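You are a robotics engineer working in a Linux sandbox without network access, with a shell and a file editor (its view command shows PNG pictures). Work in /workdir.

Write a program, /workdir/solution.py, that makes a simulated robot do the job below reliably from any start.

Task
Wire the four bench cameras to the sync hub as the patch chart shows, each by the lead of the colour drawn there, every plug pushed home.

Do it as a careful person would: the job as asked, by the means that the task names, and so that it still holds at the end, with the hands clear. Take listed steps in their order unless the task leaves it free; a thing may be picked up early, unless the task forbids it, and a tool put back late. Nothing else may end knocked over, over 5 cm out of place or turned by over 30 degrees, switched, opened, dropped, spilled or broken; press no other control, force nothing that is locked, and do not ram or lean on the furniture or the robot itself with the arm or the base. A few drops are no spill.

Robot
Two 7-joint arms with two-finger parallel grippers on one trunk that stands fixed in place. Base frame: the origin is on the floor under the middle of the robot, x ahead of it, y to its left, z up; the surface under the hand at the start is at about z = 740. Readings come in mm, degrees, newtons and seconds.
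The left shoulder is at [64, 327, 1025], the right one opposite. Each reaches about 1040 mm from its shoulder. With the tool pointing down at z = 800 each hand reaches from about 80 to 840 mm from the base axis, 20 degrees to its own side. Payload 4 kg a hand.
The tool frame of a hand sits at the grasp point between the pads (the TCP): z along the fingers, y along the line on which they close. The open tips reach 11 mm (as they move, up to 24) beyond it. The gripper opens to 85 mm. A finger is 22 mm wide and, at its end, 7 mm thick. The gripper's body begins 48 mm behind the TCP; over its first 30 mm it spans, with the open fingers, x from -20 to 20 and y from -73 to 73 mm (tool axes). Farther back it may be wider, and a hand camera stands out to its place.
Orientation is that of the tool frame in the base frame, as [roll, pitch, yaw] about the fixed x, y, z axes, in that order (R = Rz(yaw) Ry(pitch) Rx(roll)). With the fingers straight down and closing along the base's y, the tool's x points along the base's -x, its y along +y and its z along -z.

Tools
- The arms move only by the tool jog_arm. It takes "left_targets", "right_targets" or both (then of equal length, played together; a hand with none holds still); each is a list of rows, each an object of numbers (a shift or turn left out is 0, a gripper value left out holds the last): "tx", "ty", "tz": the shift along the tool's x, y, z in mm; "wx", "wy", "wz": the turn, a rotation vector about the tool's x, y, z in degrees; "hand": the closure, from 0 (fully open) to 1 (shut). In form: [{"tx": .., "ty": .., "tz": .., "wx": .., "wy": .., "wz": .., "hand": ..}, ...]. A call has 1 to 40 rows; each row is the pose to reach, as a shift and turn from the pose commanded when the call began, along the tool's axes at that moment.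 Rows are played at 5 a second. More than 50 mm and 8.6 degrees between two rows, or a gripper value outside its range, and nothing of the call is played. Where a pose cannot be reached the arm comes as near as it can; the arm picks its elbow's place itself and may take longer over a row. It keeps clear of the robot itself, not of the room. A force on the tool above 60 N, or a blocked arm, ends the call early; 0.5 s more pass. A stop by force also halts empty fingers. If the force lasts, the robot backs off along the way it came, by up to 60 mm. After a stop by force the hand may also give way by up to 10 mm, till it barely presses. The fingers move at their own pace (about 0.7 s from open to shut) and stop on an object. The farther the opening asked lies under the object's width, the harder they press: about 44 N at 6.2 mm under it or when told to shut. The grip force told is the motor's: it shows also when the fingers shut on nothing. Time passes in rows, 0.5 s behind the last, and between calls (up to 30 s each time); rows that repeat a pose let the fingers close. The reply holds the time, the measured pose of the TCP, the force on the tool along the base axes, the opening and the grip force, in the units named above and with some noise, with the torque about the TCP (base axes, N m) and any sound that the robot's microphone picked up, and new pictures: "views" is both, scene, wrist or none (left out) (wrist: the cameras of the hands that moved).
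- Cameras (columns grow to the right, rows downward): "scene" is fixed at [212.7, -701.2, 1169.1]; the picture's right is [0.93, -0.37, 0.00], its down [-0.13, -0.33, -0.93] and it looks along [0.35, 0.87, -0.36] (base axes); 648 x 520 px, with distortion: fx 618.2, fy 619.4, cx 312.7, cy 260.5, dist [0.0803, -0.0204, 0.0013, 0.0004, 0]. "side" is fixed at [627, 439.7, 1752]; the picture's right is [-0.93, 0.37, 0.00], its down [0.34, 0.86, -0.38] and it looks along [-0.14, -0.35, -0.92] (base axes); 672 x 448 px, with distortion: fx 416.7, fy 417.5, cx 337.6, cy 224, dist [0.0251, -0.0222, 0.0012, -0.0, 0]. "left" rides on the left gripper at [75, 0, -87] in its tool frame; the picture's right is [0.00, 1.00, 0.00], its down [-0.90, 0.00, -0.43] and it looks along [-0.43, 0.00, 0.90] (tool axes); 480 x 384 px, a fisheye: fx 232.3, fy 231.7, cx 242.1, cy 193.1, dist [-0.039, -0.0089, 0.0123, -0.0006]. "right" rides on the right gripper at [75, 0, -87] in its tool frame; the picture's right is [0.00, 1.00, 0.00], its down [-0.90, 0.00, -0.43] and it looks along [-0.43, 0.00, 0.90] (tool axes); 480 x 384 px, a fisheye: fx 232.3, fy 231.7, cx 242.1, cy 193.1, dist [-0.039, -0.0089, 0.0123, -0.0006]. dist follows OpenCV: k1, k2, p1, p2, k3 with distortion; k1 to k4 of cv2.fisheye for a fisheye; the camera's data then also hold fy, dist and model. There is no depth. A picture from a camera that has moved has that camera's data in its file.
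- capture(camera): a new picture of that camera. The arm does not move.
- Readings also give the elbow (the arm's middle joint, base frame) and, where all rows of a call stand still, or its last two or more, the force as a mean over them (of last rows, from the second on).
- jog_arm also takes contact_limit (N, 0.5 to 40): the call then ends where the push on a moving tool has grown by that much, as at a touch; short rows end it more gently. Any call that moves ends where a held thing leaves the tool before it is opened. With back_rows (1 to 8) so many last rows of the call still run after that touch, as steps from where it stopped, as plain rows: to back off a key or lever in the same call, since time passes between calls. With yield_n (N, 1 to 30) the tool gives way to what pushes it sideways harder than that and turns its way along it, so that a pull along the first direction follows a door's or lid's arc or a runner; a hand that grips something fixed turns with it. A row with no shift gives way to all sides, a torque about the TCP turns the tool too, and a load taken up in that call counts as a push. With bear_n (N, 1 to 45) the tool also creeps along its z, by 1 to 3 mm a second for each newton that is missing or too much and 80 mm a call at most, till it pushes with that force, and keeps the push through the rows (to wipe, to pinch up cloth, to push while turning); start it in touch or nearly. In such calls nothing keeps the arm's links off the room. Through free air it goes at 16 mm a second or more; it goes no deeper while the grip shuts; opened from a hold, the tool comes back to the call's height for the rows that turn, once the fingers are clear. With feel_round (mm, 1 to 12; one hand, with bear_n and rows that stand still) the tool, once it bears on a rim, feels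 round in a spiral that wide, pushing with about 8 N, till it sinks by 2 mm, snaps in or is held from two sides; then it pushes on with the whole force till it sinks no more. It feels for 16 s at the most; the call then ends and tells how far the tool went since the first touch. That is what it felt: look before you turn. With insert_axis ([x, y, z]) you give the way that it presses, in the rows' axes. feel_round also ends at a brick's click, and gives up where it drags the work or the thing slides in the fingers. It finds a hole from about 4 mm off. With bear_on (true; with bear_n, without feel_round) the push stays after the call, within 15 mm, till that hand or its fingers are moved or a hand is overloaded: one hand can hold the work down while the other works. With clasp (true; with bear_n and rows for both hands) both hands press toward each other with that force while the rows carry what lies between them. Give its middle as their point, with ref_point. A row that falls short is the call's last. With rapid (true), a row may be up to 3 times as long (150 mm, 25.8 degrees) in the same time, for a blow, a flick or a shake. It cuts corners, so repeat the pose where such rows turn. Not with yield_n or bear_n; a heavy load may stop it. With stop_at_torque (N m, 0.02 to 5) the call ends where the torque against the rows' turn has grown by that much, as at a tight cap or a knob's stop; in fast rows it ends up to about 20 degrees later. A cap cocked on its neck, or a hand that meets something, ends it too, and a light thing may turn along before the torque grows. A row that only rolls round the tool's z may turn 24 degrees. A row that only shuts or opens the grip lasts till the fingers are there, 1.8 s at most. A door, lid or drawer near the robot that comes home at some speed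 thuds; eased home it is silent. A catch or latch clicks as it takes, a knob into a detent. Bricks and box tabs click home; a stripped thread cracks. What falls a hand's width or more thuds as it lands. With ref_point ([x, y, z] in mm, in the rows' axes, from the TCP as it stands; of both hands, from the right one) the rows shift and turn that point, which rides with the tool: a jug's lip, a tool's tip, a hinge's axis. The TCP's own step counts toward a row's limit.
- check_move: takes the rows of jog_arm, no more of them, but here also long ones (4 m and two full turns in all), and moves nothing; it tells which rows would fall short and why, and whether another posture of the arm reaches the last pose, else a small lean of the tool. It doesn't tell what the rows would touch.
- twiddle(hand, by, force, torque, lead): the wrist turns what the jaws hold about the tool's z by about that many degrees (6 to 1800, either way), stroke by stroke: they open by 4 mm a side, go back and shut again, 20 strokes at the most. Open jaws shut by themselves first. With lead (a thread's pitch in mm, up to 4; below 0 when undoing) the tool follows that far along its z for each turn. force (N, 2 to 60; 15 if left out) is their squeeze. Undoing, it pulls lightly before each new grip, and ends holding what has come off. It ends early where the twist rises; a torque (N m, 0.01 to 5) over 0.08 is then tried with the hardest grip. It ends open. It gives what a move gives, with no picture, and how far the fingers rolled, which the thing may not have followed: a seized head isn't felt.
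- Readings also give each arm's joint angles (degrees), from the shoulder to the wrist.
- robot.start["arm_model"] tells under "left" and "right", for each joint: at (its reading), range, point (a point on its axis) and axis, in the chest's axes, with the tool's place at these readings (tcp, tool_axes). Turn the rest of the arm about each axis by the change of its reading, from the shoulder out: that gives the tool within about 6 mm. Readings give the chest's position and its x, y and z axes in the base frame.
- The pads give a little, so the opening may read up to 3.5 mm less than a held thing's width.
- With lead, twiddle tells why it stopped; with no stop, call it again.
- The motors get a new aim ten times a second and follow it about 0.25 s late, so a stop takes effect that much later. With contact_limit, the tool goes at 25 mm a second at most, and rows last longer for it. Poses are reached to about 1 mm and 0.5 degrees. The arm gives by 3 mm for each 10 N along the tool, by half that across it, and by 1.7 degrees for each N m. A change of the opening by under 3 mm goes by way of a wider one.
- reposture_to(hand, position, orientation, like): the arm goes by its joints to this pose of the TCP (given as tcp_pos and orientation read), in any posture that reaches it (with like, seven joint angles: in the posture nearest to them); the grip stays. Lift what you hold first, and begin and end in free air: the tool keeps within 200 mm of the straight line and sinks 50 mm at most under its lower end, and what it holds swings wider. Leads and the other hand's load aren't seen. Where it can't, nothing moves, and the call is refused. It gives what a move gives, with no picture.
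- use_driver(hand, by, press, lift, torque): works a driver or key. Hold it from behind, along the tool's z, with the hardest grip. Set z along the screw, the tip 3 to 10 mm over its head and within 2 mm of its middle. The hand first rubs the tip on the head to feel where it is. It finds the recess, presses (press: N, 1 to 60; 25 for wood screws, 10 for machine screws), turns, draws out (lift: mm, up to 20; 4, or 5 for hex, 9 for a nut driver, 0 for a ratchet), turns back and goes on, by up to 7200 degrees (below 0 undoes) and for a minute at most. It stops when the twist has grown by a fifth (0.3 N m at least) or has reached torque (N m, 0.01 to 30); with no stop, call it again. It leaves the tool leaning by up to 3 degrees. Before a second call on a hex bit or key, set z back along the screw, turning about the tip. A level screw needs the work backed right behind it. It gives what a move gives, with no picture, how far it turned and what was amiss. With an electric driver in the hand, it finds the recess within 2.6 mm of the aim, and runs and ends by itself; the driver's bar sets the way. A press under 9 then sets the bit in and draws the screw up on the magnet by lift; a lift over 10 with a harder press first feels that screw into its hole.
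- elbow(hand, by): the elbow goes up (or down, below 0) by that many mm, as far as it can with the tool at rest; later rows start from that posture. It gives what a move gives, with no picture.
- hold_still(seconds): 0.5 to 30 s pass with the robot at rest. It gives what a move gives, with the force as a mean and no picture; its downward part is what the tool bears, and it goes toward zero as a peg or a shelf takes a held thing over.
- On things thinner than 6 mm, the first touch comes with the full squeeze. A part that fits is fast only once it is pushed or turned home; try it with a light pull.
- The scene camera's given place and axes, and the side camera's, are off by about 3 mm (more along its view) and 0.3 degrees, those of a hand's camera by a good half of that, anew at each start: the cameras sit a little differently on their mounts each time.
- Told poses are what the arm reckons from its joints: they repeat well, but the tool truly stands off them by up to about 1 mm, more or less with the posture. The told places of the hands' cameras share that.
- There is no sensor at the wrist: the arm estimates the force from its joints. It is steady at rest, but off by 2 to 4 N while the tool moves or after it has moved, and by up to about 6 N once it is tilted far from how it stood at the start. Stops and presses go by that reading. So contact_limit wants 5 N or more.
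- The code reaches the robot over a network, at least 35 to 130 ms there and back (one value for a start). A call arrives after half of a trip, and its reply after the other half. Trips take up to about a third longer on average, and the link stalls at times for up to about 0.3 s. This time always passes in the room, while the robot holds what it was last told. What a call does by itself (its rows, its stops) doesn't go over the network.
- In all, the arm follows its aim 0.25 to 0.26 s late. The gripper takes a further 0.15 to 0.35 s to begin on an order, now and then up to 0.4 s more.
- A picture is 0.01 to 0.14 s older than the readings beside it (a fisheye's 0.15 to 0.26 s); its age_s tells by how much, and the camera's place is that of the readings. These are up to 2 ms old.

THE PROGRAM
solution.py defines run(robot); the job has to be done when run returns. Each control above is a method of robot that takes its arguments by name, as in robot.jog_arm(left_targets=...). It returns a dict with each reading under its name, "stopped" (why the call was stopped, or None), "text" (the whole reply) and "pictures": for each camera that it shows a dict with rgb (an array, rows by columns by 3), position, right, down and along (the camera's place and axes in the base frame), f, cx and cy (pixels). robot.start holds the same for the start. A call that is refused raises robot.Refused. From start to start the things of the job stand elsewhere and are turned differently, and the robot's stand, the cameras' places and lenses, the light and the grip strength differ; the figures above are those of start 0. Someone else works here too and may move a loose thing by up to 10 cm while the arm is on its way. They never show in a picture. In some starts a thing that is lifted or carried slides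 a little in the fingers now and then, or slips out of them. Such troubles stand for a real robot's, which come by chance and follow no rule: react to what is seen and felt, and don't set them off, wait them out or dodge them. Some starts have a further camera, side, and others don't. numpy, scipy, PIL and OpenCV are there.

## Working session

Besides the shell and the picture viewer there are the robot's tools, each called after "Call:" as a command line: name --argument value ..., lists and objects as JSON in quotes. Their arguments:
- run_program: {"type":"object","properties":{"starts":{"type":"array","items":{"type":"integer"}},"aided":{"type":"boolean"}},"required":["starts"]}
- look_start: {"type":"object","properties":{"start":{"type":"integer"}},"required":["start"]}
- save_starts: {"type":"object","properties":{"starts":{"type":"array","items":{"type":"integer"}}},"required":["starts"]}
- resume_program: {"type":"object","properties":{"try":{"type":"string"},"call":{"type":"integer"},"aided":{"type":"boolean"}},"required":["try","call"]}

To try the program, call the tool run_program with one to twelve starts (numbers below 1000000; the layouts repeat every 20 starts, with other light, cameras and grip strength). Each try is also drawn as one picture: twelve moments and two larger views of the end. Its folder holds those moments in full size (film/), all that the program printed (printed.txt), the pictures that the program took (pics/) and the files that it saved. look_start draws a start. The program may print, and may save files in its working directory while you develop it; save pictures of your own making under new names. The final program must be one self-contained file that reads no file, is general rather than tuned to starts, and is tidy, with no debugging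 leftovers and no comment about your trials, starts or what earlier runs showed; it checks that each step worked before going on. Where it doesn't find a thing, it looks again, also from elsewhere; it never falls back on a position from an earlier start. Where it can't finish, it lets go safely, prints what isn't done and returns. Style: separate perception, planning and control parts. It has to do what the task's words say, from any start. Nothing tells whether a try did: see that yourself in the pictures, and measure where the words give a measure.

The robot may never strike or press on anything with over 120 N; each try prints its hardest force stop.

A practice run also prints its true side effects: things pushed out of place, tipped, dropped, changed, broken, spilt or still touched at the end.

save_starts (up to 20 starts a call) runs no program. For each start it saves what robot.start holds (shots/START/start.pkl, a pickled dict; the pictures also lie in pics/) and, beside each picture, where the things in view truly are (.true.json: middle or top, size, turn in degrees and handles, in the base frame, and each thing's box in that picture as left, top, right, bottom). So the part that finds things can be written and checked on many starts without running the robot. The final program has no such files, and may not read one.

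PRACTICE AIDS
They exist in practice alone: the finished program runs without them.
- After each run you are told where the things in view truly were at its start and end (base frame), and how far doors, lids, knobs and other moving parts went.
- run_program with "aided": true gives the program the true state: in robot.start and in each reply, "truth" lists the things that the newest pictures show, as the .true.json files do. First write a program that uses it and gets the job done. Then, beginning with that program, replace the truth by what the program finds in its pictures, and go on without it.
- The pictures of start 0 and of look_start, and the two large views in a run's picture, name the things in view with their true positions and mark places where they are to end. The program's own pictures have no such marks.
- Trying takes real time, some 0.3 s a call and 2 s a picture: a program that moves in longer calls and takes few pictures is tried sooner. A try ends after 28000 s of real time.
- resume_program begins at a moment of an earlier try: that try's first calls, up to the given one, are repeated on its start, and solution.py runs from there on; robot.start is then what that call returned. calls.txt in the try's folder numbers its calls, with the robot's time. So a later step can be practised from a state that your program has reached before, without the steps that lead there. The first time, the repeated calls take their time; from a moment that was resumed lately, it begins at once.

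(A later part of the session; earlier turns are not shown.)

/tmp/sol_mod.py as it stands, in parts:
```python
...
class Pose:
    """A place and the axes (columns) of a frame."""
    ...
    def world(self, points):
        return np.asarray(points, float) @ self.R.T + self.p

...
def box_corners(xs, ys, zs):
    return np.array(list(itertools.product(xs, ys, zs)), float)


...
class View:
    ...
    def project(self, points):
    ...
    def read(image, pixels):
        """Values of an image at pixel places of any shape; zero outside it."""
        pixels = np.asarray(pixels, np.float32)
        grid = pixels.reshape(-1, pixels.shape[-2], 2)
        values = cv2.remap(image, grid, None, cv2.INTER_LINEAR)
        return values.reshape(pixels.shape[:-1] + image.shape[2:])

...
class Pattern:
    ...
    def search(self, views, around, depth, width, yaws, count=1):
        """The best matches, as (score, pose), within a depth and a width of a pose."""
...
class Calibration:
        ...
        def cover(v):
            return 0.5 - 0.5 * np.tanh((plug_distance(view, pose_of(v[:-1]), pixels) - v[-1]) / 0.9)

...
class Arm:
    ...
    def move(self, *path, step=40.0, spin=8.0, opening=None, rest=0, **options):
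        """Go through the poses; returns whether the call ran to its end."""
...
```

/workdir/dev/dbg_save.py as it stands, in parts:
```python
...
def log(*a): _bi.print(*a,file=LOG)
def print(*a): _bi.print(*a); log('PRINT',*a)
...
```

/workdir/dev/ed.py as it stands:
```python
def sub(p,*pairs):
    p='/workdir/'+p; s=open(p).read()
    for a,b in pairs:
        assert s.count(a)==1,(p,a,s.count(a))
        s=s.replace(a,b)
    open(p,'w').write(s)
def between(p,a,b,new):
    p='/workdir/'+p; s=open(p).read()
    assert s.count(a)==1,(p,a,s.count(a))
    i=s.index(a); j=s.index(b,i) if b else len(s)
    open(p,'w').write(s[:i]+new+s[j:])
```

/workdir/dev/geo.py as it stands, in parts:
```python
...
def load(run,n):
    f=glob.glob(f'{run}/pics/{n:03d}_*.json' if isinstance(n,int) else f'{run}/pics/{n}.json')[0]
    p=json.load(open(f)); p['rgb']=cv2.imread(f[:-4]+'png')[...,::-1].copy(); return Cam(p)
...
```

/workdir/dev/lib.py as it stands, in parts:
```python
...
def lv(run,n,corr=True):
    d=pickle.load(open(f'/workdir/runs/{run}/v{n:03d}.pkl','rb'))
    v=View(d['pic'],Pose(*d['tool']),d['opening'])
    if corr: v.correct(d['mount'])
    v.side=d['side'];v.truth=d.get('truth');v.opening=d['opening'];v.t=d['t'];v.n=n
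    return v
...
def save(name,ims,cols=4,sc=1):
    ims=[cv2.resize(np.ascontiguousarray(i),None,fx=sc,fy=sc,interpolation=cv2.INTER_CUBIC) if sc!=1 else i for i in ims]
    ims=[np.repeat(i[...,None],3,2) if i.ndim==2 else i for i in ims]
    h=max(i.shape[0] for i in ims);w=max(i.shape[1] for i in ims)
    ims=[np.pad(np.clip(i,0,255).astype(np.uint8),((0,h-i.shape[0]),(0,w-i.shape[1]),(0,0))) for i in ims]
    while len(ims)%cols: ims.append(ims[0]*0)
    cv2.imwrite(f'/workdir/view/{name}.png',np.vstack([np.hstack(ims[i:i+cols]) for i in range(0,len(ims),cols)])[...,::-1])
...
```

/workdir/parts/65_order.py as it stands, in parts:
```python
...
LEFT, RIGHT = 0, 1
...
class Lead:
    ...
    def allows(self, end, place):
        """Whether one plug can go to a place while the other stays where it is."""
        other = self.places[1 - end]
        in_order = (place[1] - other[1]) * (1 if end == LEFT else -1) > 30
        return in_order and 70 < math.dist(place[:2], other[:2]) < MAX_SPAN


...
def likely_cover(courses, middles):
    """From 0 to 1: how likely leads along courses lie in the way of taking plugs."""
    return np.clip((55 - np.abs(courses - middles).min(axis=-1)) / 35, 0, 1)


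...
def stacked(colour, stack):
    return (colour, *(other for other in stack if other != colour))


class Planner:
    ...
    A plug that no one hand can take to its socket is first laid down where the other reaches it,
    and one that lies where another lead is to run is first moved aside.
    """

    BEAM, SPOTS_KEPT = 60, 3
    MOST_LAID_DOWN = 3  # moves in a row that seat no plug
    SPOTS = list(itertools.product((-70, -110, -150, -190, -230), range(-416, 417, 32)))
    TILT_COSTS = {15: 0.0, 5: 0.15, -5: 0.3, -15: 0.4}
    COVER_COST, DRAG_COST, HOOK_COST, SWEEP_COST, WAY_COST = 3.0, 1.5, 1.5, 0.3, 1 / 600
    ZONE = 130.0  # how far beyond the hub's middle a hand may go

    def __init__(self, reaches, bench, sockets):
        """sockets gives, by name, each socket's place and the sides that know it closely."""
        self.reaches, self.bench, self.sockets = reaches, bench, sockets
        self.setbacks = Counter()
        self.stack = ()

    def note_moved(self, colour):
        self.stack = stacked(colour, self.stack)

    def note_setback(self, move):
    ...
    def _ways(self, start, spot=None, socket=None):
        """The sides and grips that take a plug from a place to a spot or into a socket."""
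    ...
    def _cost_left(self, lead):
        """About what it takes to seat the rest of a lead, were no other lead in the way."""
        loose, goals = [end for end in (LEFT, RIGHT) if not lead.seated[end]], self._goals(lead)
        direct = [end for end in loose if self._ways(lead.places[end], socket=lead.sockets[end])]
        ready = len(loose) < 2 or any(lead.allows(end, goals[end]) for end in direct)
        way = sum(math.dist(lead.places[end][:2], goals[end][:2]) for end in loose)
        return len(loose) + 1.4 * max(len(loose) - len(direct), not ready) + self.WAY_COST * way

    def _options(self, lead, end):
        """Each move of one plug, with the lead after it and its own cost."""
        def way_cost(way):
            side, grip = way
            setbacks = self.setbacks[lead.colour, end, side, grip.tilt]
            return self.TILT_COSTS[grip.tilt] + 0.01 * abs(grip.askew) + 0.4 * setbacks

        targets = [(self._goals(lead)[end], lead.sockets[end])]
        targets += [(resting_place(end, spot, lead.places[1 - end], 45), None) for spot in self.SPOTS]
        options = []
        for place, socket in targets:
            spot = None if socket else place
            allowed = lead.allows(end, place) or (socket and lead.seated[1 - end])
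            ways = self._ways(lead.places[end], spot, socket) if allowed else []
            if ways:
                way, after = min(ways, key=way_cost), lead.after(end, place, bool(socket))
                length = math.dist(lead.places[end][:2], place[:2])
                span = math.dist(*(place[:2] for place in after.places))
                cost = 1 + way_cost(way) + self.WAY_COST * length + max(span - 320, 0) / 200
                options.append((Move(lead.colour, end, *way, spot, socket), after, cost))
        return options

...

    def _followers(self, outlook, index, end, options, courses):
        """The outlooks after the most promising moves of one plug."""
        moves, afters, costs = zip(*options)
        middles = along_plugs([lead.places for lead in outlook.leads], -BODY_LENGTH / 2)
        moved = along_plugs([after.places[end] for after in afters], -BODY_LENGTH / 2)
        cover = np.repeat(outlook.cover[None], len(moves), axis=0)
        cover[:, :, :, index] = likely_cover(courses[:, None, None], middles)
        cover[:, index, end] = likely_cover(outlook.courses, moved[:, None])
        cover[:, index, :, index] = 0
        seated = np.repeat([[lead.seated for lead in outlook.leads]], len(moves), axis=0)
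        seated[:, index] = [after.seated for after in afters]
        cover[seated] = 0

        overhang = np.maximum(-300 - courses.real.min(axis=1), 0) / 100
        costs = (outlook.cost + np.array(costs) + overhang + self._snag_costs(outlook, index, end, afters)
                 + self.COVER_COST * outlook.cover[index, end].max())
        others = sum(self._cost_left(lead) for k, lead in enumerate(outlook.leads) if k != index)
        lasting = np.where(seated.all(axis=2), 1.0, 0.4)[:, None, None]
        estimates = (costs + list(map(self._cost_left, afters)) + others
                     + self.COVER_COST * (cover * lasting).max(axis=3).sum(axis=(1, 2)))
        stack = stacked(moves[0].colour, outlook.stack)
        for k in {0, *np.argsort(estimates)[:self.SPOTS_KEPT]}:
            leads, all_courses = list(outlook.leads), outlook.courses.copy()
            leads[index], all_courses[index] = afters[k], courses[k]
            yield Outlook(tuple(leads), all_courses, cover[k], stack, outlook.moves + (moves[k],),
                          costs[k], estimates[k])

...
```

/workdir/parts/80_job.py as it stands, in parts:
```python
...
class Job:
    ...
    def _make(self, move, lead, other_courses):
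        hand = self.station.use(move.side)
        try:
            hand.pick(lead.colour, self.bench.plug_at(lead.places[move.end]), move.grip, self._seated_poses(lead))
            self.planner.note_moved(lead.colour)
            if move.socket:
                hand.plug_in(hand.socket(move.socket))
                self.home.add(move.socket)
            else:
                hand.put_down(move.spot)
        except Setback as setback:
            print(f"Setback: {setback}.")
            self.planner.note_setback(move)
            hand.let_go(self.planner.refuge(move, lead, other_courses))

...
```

View /workdir/view/a.png

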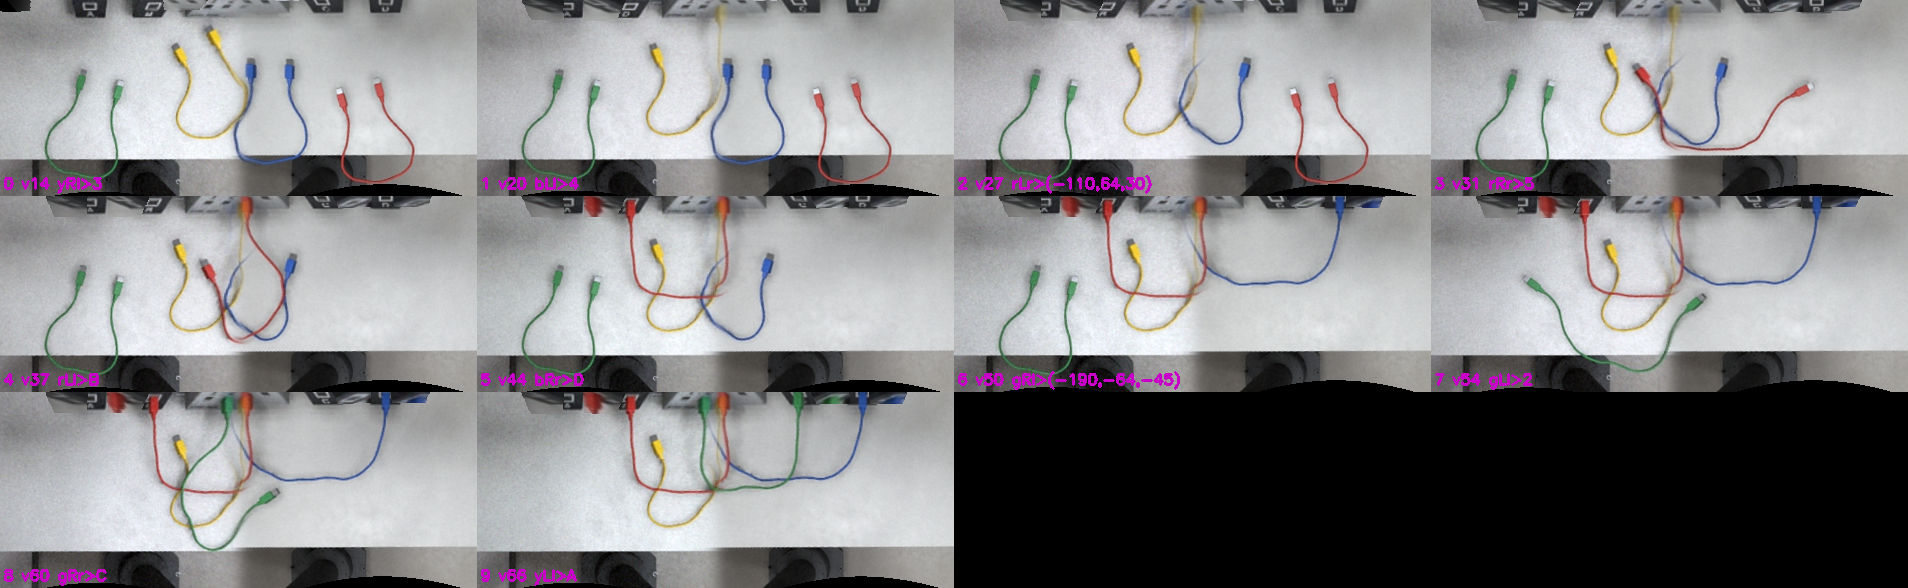

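View /workdir/start0/pics/000_scene.png

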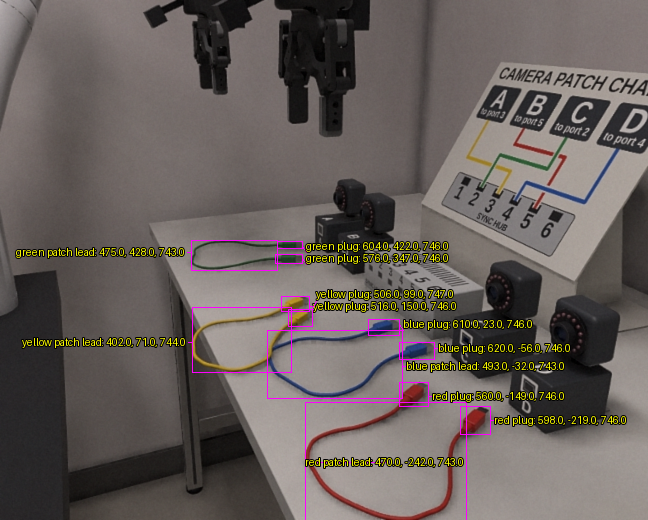

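```bash
cd /workdir && python3 -c "
import json,glob
seen={}
for f in glob.glob('shots/2/pics/*.true.json'):
    for t in json.load(open(f))['things']: seen[t['name']]=t
for k,t in seen.items():
    if 'plug' not in k and 'lead' not in k: print({a:b for a,b in t.items() if a!='box'})
" | cut -c1-260 | head -20; for r in 011_start2 011_start4 011_start16; do echo $r; grep -B4 -A0 "snap" runs/$r/log.txt | grep -E "depth|snap" | sed -E 's/ E \[.*j \[[^]]*\]//' | cut -c1-150 | head -9; done
```

```text
011_start2
   depth [-6.3  0.6  0.4]
   depth [-6.3  0.6  0.4]
   #49 l 72.3 9 [587.5  -3.9 801.7] 0.1 F [-3.8  1.5  1.7] w 15.2 contact_limit heard: snap stopped in row 9 (left hand): the force on the tool change
   depth [-6.8 -1.3  0.3]
   depth [-6.8 -1.3  0.3]
   #81 l 113.5 9 [588.2 -37.9 801.8] 0.0 F [-4.1 -1.  -0.6] w 15.2 contact_limit heard: snap stopped in row 9 (left hand): the force on the tool chang
   depth [-6.3 -0.1  0.1]
   depth [-6.3 -0.1  0.1]
   #123 r 176.2 9 [589.9 -71.1 804.4] 0.1 F [-1.  -0.6  0.1] w 15.2 contact_limit heard: snap stopped in row 9 (right hand): the force on the tool cha
011_start4
   depth [-5.6 -0.2  0.1]
   depth [-5.6 -0.2  0.1]
   #45 l 70.7 8 [490.1  62.9 804.9] -0.4 F [-5.  -2.2 -0.3] w 15.2 contact_limit heard: snap stopped in row 8 (left hand): the force on the tool chang
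   depth [-6.5 -0.5  0.5]
   depth [-6.5 -0.5  0.5]
   #78 r 118.9 9 [ 489.3 -229.5  806.6] -0.0 F [-4.7  0.2  2.6] w 14.8 contact_limit heard: snap stopped in row 9 (right hand): the force on the tool 
   depth [-6.2 -0.8  0.2]
   depth [-6.2 -0.8  0.2]
   #96 l 143.7 9 [491.7  96.7 803.6] -0.7 F [-30.8   2.    6. ] w 15.2 contact_limit heard: snap
011_start16
   depth [-6.6 -0.2  0.3]
   depth [-6.6 -0.2  0.3]
   #47 l 86.7 9 [ 488.5 -137.3  804.1] -0.1 F [-2.8 -0.2 -1.7] w 15.2 contact_limit heard: snap stopped in row 9 (left hand): the force on the tool ch
   depth [-5.7  0.3  0.2]
   depth [-5.7  0.3  0.2]
   #96 r 159.9 8 [ 489.8 -170.7  804.2] 0.4 F [ 1.1 -2.7  0.5] w 15.2 contact_limit heard: snap stopped in row 8 (right hand): the force on the tool c
   depth [-5.7  0.5  0.4]
   depth [-5.7  0.5  0.4]
   #120 l 194.5 8 [489.7  69.8 804.8] -0.1 F [-3.2  1.4  0.7] w 15.2 contact_limit heard: snap stopped in row 8 (left hand): the force on the tool cha
```

```bash
cd /workdir && python3 - <<'E'
import re,glob,numpy as np
# depth after the push, from the pose change between the depth line and the next call
for run in sorted(glob.glob('runs/01[01]_*')):
    L=open(run+'/log.txt').read().split('\n'); out=[]
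    for i,l in enumerate(L):
        if l.startswith('   depth') and L[i+1].startswith('   depth'):
            d=float(re.findall(r'-?[\d.]+',l)[0])
            p0=float(re.search(r'\[\s*([\d.]+)',L[i-1])[1]); p1=float(re.search(r'\[\s*([\d.]+)',L[i+2])[1])
            out.append(f"{d:.1f}{'s' if 'snap' in L[i-1] else ''}>{d+p1-p0:.1f}{'s' if 'snap' in L[i+2] else ''}")
        elif l.startswith('   depth') and not L[i-1].startswith('   depth'):
            out.append('('+re.findall(r'-?[\d.]+',l)[0]+')')
    print(run[5:],*out)
E
```

```text
010_start0 -6.1>-0.7s -6.6>-0.8s -5.7>0.3s -6.4>-1.2s -6.3>-0.6s -6.5>-0.5s -6.0>-0.4s -6.1>0.5s -4.7>1.5s
010_start16 -5.6>0.7s -6.3>-0.2s -6.7>-1.0s -5.8>-0.1s -5.7>0.2s -5.7>-0.2s -5.7>0.8s -6.1>-0.5s
011_start1 -5.9>0.4s -6.4>0.5s
011_start16 -6.6>-0.7s -5.7>0.5s -5.7>1.0s -6.5>-0.7s -7.0>0.1s -6.3>0.1s -6.5>0.2s -5.7>1.2s -9.9>2.7s (-0.5) (-1.5) (-1.8) (-0.8) (-1.) (0.2) (-0.7) (-0.8)
011_start2 -6.3>-0.3s (-14.4) (-14.4) (-13.3) -6.8>-0.5s (-2.1) -6.3>-0.1s -6.4>0.5s (-1.7) -6.6>-0.9s -5.9>-0.6s -5.9>0.7s -6.1>-0.1s (-2.) (-2.1)
011_start3 -6.7>-0.5s -6.1>-0.5s -5.9>-0.1s -5.5>0.0s (-1.8) -4.9>0.9s -6.3>-0.6s -6.1>-0.0s -5.7>0.3s (-1.8)
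011_start4 -5.6>0.4s -6.5>-0.6s -6.2>2.0s -6.1>-0.9s -9.9>-8.6 -6.4>-1.1s -5.9>1.5s
011_start5 -5.9>-0.2s -6.2>-0.3s -6.1>-0.2s -5.0>0.5s -6.1>-0.7s -5.5>0.5s
```

```bash
cd /workdir && python3 -c "
import json,glob
f=glob.glob('shots/2/pics/*side*.true.json') or glob.glob('shots/2/pics/*scene*.true.json')
d=json.load(open(f[0])); print(d.keys(), [t['name'] for t in d['things']]); print(d['things'][0])
"; cd dev; python3 - <<'E'
from lib import *
run='011_start2'; cal=pickle.load(open(f'../runs/{run}/cal.pkl','rb'))
ims=[]
for n in (6,7,8,9):
    v=lv(run,n); im=cv2.resize(v.rgb,None,fx=2,fy=2,interpolation=cv2.INTER_CUBIC)
    for k,(p,R) in cal[v.side][1].items():
        P=Pose(p,R)
        boxes=[box_corners((0,90),(-112,112),(-41.7,28))] if k=='hub' else [box_corners((0,90),(-35,35),(-41.7,21)),box_corners((25,90),(-28,28),(21,100))]
        for b in boxes:
            for i in range(8):
                for j in range(i):
                    if (b[i]!=b[j]).sum()==1:
                        q=(v.project(P.world(np.linspace(b[i],b[j],12)))*2).astype(np.int32); cv2.polylines(im,[q],False,(0,255,0),1)
    ims.append(im[::-1,::-1])
save('a',ims,2)
E
```

```text
dict_keys(['time_s', 'things']) ['yellow patch lead', 'yellow plug', 'yellow plug', 'red patch lead', 'red plug', 'red plug', 'green patch lead', 'green plug', 'green plug', 'blue patch lead', 'blue plug', 'blue plug']
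{'name': 'yellow patch lead', 'centre': [430.0, 35.0, 743.0], 'corners': [[417.0, -35.0, 742.0], [544.0, 21.0, 746.0], [507.0, 91.0, 746.0], [357.0, 72.0, 742.0]], 'top_z': 746.0, 'box': [299, 191, 359, 256]}
```

View /workdir/view/a.png

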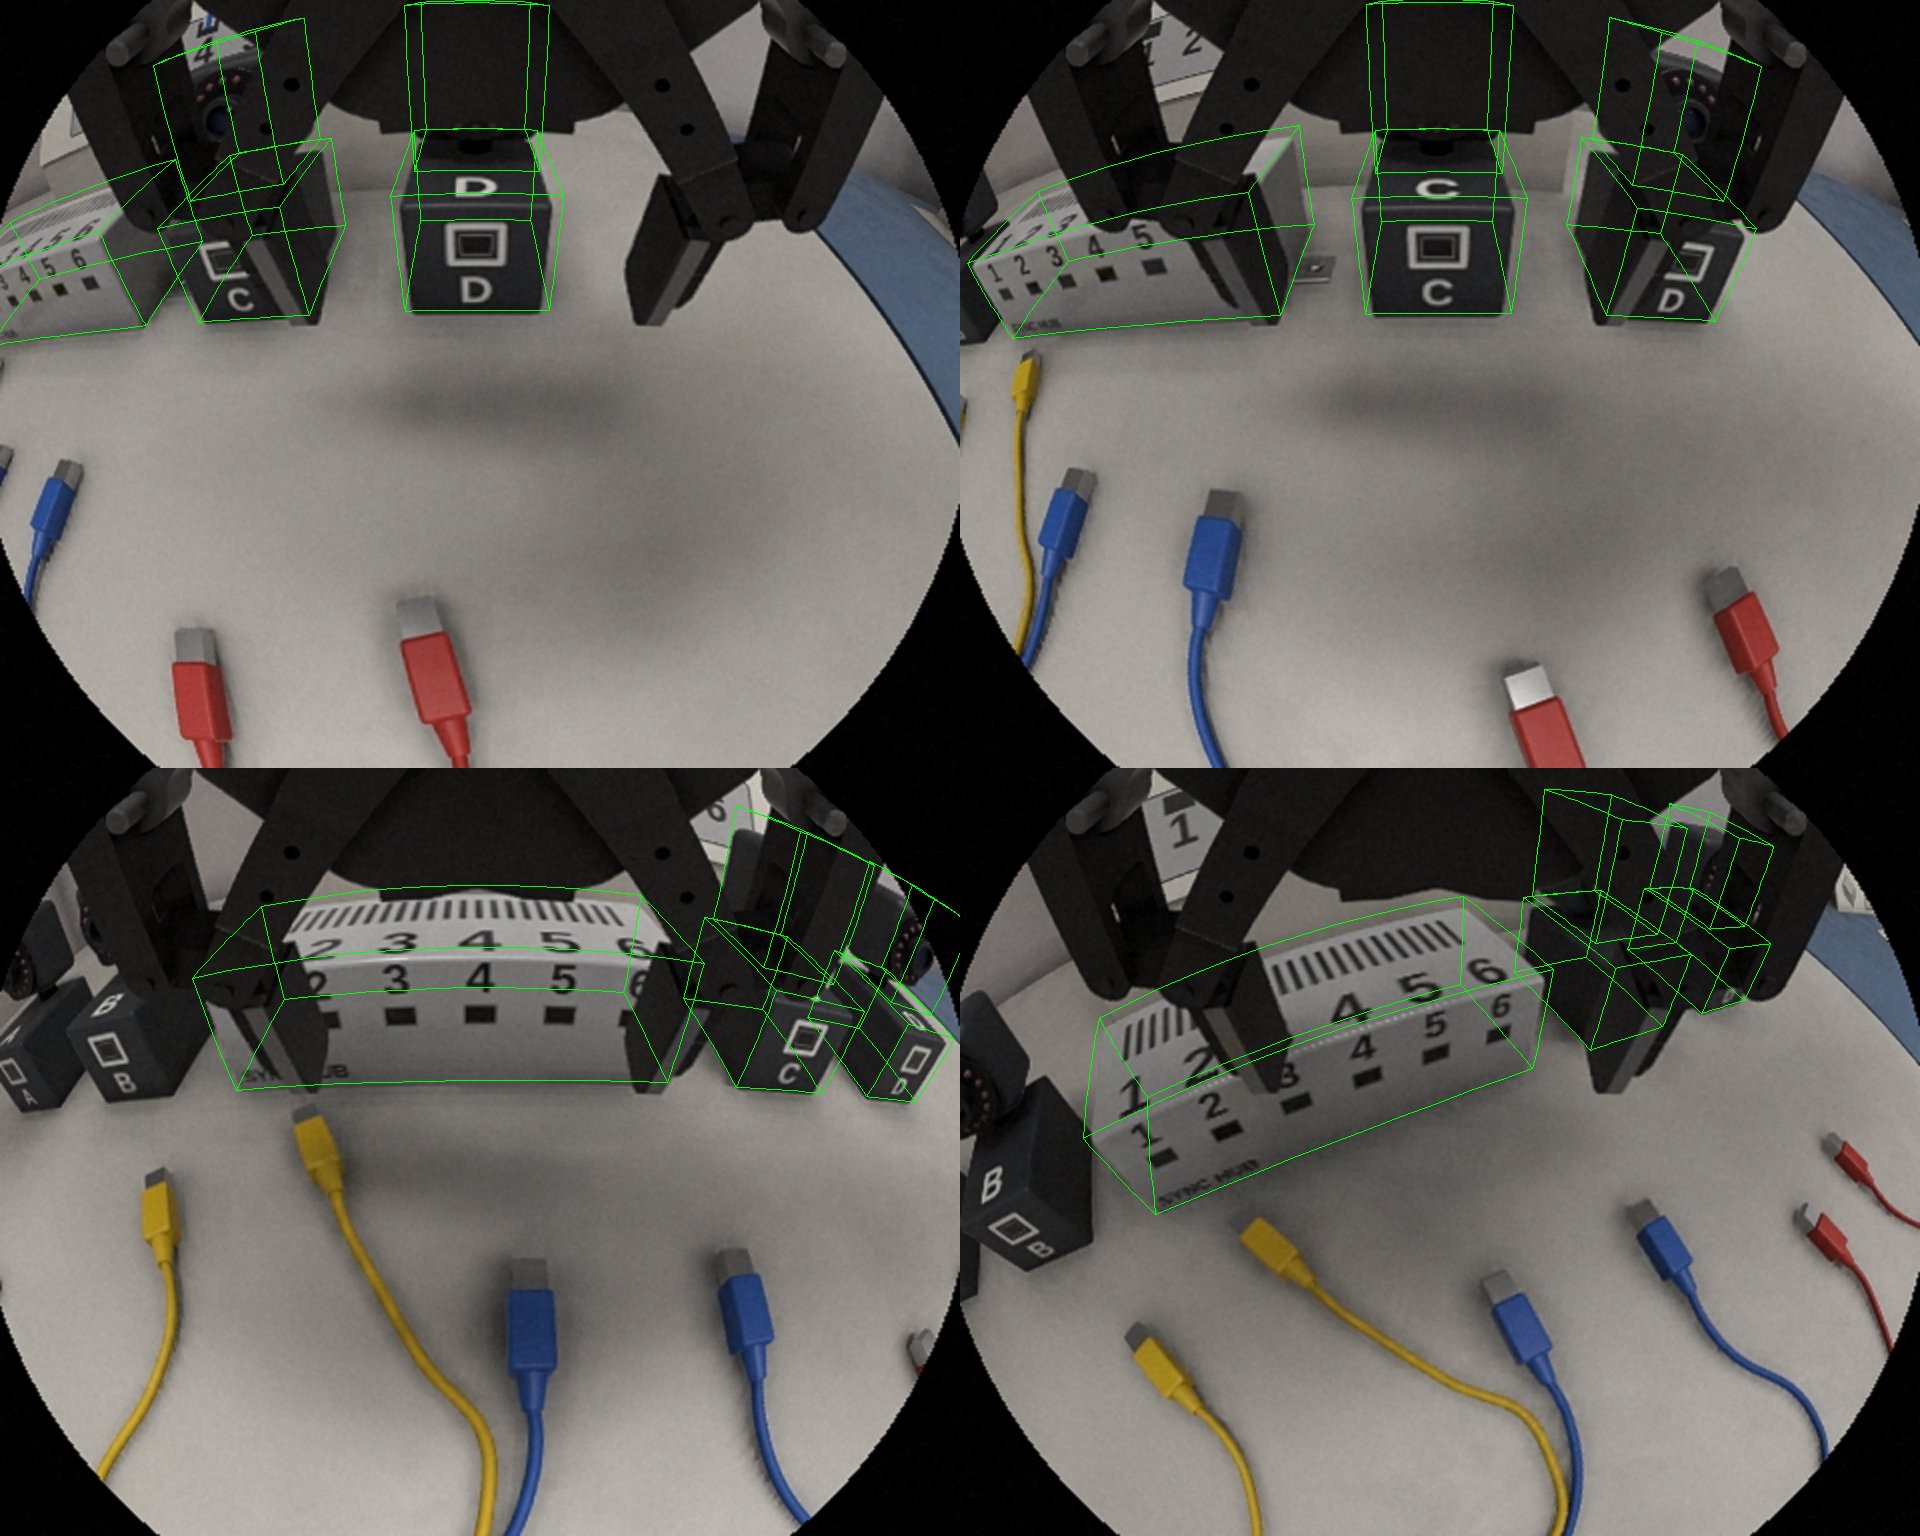

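```bash
cd /workdir && rm -rf /tmp/parts_v2 && cp -r parts /tmp/parts_v2 && cd dev && python3 - <<'E'
from ed import *
sub('parts/65_order.py',
("np.clip((55 - np.abs(courses - middles).min(axis=-1)) / 35, 0, 1)","np.clip((44 - np.abs(courses - middles).min(axis=-1)) / 30, 0, 1)"),
("    COVER_COST, DRAG_COST, HOOK_COST, SWEEP_COST, WAY_COST = 3.0, 1.5, 1.5, 0.3, 1 / 600\n",
 "    COVER_COST, DRAG_COST, HOOK_COST, SWEEP_COST, ASIDE_COST, WAY_COST = 3.0, 1.5, 4.0, 0.3, 0.8, 1 / 600\n"),
("""        self.setbacks = Counter()
        self.stack = ()

    def note_moved(self, colour):
        self.stack = stacked(colour, self.stack)
""","""        self.setbacks, self.times_moved = Counter(), Counter()
        self.stack = ()

    def note_moved(self, move):
        self.stack = stacked(move.colour, self.stack)
        self.times_moved[move.colour, move.end] += 1
"""),
("""        options = []
        for place, socket in targets:
            spot = None if socket else place
            allowed = lead.allows(end, place) or (socket and lead.seated[1 - end])
            ways = self._ways(lead.places[end], spot, socket) if allowed else []
            if ways:
                way, after = min(ways, key=way_cost), lead.after(end, place, bool(socket))
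                length = math.dist(lead.places[end][:2], place[:2])
                span = math.dist(*(place[:2] for place in after.places))
                cost = 1 + way_cost(way) + self.WAY_COST * length + max(span - 320, 0) / 200
""","""        options = []
        for place, socket in targets:
            spot, length = None if socket else place, math.dist(lead.places[end][:2], place[:2])
            allowed = (lead.allows(end, place) or lead.seated[1 - end]) if socket else (
                lead.allows(end, place) and length > 45)
            ways = self._ways(lead.places[end], spot, socket) if allowed else []
            if ways:
                way, after = min(ways, key=way_cost), lead.after(end, place, bool(socket))
                span = math.dist(*(place[:2] for place in after.places))
                cost = 1 + way_cost(way) + self.WAY_COST * length + max(span - 320, 0) / 200
                cost += self.ASIDE_COST * bool(spot) * (1 + self.times_moved[lead.colour, end])
"""),
("1.4 * max(len(loose) - len(direct), not ready)","2.2 * max(len(loose) - len(direct), not ready)"),
("""        cover[:, :, :, index] = likely_cover(courses[:, None, None], middles)
""","""        staying = 1 - np.abs(moved - middles[index, end])[:, None] / 150
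        cover[:, :, :, index] = np.maximum(likely_cover(courses[:, None, None], middles),
                                           staying * outlook.cover[:, :, index])
"""),
)
sub('parts/80_job.py',("self.planner.note_moved(lead.colour)","self.planner.note_moved(move)"))
E
python3 t14.py
```

```text
0 [659.  78.] 5.8s 17.6 yRl>3 gRl>(-230,0,-45) gLl>2 yLl>A bLl>4 rLr>(-190,64,45) rRr>5 rLl>B bRr>D gRr>C
1 [560.  78.] 6.1s 20.8 yRl>3 bLl>4 rLr>(-110,96,45) rRr>5 rLl>B bRr>D gLl>(-110,352,45) gRl>(-230,0,-45) yLl>A gLl>2 gRr>C
2 [608. -21.] 5.7s 18.9 yRl>3 gRl>(-150,0,-45) gLl>2 gRr>C yLl>A bLl>4 rLr>(-70,96,45) rRr>5 rLl>B bRr>D
3 [560. -20.] 5.6s 18.4 yRl>3 gRl>(-230,0,-45) yLl>A gLl>2 bLl>4 rLr>(-190,64,45) rRr>5 rLl>B bRr>D gRr>C
4 [510.  79.] 6.3s 19.9 gRl>(-70,0,-15) gLl(15,10)>2 gRr>C yLl>A bLl>4 rLr>(-110,0,45) yRl>3 rRr>5 rLl>B bRr>D
5 [510. -71.] 5.8s 19.7 gRl>(-150,0,-45) gLl>2 gRr>C yRl>3 rLr(5,0)>(-190,64,45) yLl>A bLl>4 bRr>D rRr(5,0)>5 rLl>B
6 [559. -20.] 6.3s 21.1 yRl>(-150,64,-45) bLl>4 rLr>(-230,0,45) bRr>D rRr(15,-10)>5 yRl>3 gRl>(-150,0,-45) gLl>2 gRr>C yLl>A rLl>B
7 [560. -25.] 6.1s 18.3 yLl>A bLl>4 rLr>(-150,0,45) bRr>D rRr>5 yRl>3 gRl>(-230,0,-45) gLl>2 rLl>B gRr>C
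8 [608. -22.] 5.5s 21.6 yRl>3 gRl>(-150,0,-30) gLl>2 gRr>C yLl>A bLl>4 rLr(15,-10)>(-110,0,45) bRr>D rRr>5 rLl>B
9 [707.  28.] 6.7s 19.2 yRl>3 gRl>(-230,0,-45) yLl>A gLl>2 bLl>4 rLr>(-190,96,45) rRr>5 rLl>B bRr>D gRr>C
10 [657.  28.] 6.5s 20.1 bLl>4 yRl>3 gRl>(-70,-64,-45) gLl>2 gRr>C yLl>A rLr>(-110,0,45) rRr>5 rLl>B bRr>D
11 [706.  28.] 5.9s 18.0 yRl>3 bLl>4 gRl>(-70,-64,-45) gLl>2 gRr>C rLr>(-70,96,45) rRr>5 rLl>B bRr>D yLl>A
12 [659.  28.] 6.8s 19.4 yRl>3 rLr>(-190,32,45) rRr>5 rLl>B gRl>(-230,0,-45) gLl>2 yLl>A bLl>4 bRr>D gRr>C
13 [658.  78.] 6.0s 18.5 bRr>D bLl>4 yRl>3 rLr>(-70,64,45) rRr>5 rLl>B gRl>(-230,0,-45) gLl>2 gRr>C yLl>A
14 [508. -72.] 6.4s 19.2 gRl>(-70,0,-30) gLl>2 gRr>C yLl>A yRl>3 bLl>4 rLr(5,0)>(-230,64,45) rRr>5 rLl>B bRr>D
15 [558. -21.] 5.6s 19.6 bLl>4 gRl>(-150,-32,-45) gLl>2 gRr>C yLl>A yRl>3 rLr>(-70,96,45) rRr>5 rLl>B bRr>D
16 [ 507. -121.] 6.4s 20.8 bRl>(-70,-128,-15) bLl>4 rLr(5,0)>(-190,0,45) rRr>5 rLl>B bRr>D yRl>3 gRl>(-190,-64,-45) gLl>2 gRr>C yLl>A
17 [610. -71.] 5.7s 22.3 bLl>4 bRr>D yRl>3 gRl>(-150,0,-45) yLl>A rLr>(-230,0,45) gLl>2 rRr>5 gRr>C rLl>B
18 [708.  27.] 5.7s 17.6 yLl>A yRl>3 bLl>4 gRl>(-150,0,-45) gLl>2 gRr>C rLr>(-70,96,45) rRr>5 rLl>B bRr>D
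19 [658. -70.] 6.5s 21.4 yLl>(-70,256,0) bLl>4 rLr>(-70,64,30) rRr>5 rLl>B bRr>D gRl>(-110,0,-45) gLl>2 gRr>C yLl>A yRl>3
```

```bash
cd /workdir/dev && python3 - <<'E'
from ed import *
sub('parts/65_order.py',
("    COVER_COST, DRAG_COST, HOOK_COST, SWEEP_COST, ASIDE_COST, WAY_COST = 3.0, 1.5, 4.0, 0.3, 0.8, 1 / 600\n",
 "    COVER_COST, DRAG_COST, HOOK_COST, SWEEP_COST = 3.0, 1.5, 4.0, 0.3\n    ASIDE_COST, WAIT_COST, WAY_COST = 0.8, 0.4, 1 / 600\n"),
("""    def _followers(self, outlook, index, end, options, courses):
""","""    def _waiting(self, outlook, index):
        \"\"\"How many other leads have a plug that was laid down and is still loose.\"\"\"
        moved = {*self.times_moved, *((move.colour, move.end) for move in outlook.moves)}
        return sum(any((lead.colour, end) in moved and not lead.seated[end] for end in (LEFT, RIGHT))
                   for k, lead in enumerate(outlook.leads) if k != index)

    def _followers(self, outlook, index, end, options, courses):
"""),
("""                 + self.COVER_COST * outlook.cover[index, end].max())
""","""                 + self.COVER_COST * outlook.cover[index, end].max() + self.WAIT_COST * self._waiting(outlook, index))
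"""),
)
E
python3 t14.py
```

```text
0 [659.  78.] 6.0s 18.3 yRl>3 gRl>(-230,0,-45) gLl>2 yLl>A gRr>C bLl>4 rLr>(-190,64,45) rRr>5 rLl>B bRr>D
1 [560.  78.] 6.0s 21.2 yRl>3 bLl>4 rLr>(-110,96,45) rRr>5 rLl>B bRr>D gLl>(-110,352,45) gRl>(-230,0,-45) yLl>A gLl>2 gRr>C
2 [608. -21.] 6.1s 18.9 yRl>3 gRl>(-150,0,-45) gLl>2 gRr>C yLl>A bLl>4 rLr>(-70,96,45) rRr>5 rLl>B bRr>D
3 [560. -20.] 6.0s 20.3 yRl>3 rLr>(-150,64,45) rRr>5 rLl>B gRl>(-230,0,-45) yLl>A gLl>2 bRr>D gRr>C bLl>4
4 [510.  79.] 5.9s 19.9 gRl>(-70,0,-15) gLl(15,10)>2 gRr>C yLl>A yRl>3 bLl>4 rLr>(-110,0,45) rRr>5 rLl>B bRr>D
5 [510. -71.] 6.3s 20.5 gRl>(-150,0,-45) gLl>2 gRr>C yLl>A yRl>3 rLr(5,0)>(-190,64,45) bLl>4 bRr>D rRr(5,0)>5 rLl>B
6 [559. -20.] 6.1s 23.0 yRl>3 gRl>(-190,0,-45) gLl>2 gRr>C yLl>A rLr>(-190,64,45) rRr>5 rLl>B bLl>4 bRr>D
7 [560. -25.] 5.2s 20.3 yLl>A bLl>4 rLr>(-150,0,45) bRr>D rRr>5 yRl>3 gRl>(-230,0,-45) gLl>2 rLl>B gRr>C
8 [608. -22.] 5.7s 22.0 yRl>3 gRl>(-150,0,-30) gLl>2 gRr>C yLl>A bLl>4 rLr(15,-10)>(-110,0,45) bRr>D rRr>5 rLl>B
9 [707.  28.] 6.4s 21.6 yRl>3 gRl>(-230,0,-45) yLl>A gLl>2 bLl>4 rLr>(-190,96,45) rRr>5 rLl>B bRr>D gRr>C
10 [657.  28.] 5.8s 20.1 bLl>4 yRl>3 gRl>(-70,-64,-45) gLl>2 gRr>C yLl>A rLr>(-110,0,45) rRr>5 rLl>B bRr>D
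11 [706.  28.] 6.8s 18.0 yRl>3 bLl>4 gRl>(-70,-64,-45) gLl>2 gRr>C rLr>(-70,96,45) rRr>5 rLl>B bRr>D yLl>A
12 [659.  28.] 6.6s 20.5 yRl>3 yLl>A bLl>4 rLr>(-70,96,45) rRr>5 rLl>B bRr>D gRl>(-190,-64,-45) gLl>2 gRr>C
13 [658.  78.] 6.0s 18.5 bRr>D bLl>4 yRl>3 rLr>(-70,64,45) rRr>5 rLl>B gRl>(-230,0,-45) gLl>2 gRr>C yLl>A
14 [508. -72.] 6.5s 19.2 gRl>(-70,0,-30) gLl>2 gRr>C yLl>A yRl>3 bLl>4 rLr(5,0)>(-230,64,45) rRr>5 rLl>B bRr>D
15 [558. -21.] 5.9s 19.6 bLl>4 gRl>(-150,-32,-45) gLl>2 gRr>C yLl>A yRl>3 rLr>(-70,96,45) rRr>5 rLl>B bRr>D
16 [ 507. -121.] 6.3s 20.9 bRr>D bLl>4 yRl>3 rLr>(-110,64,45) rRr>5 rLl>B gRl>(-190,-64,-45) gLl>2 gRr>C yLl>A
17 [610. -71.] 6.0s 23.7 bLl>4 bRr>D yRl>3 rLr>(-70,64,30) rRr>5 rLl>B gRl>(-110,0,-45) gLl>2 gRr>C yLl>A
18 [708.  27.] 6.2s 17.6 yLl>A yRl>3 bLl>4 gRl>(-150,0,-45) gLl>2 gRr>C rLr>(-70,96,45) rRr>5 rLl>B bRr>D
19 [658. -70.] 7.0s 22.3 bLl>4 rLr>(-70,64,30) rRr>5 rLl>B bRr>D gRl>(-110,0,-45) gLl>2 gRr>C yLl>A yRl>3
```

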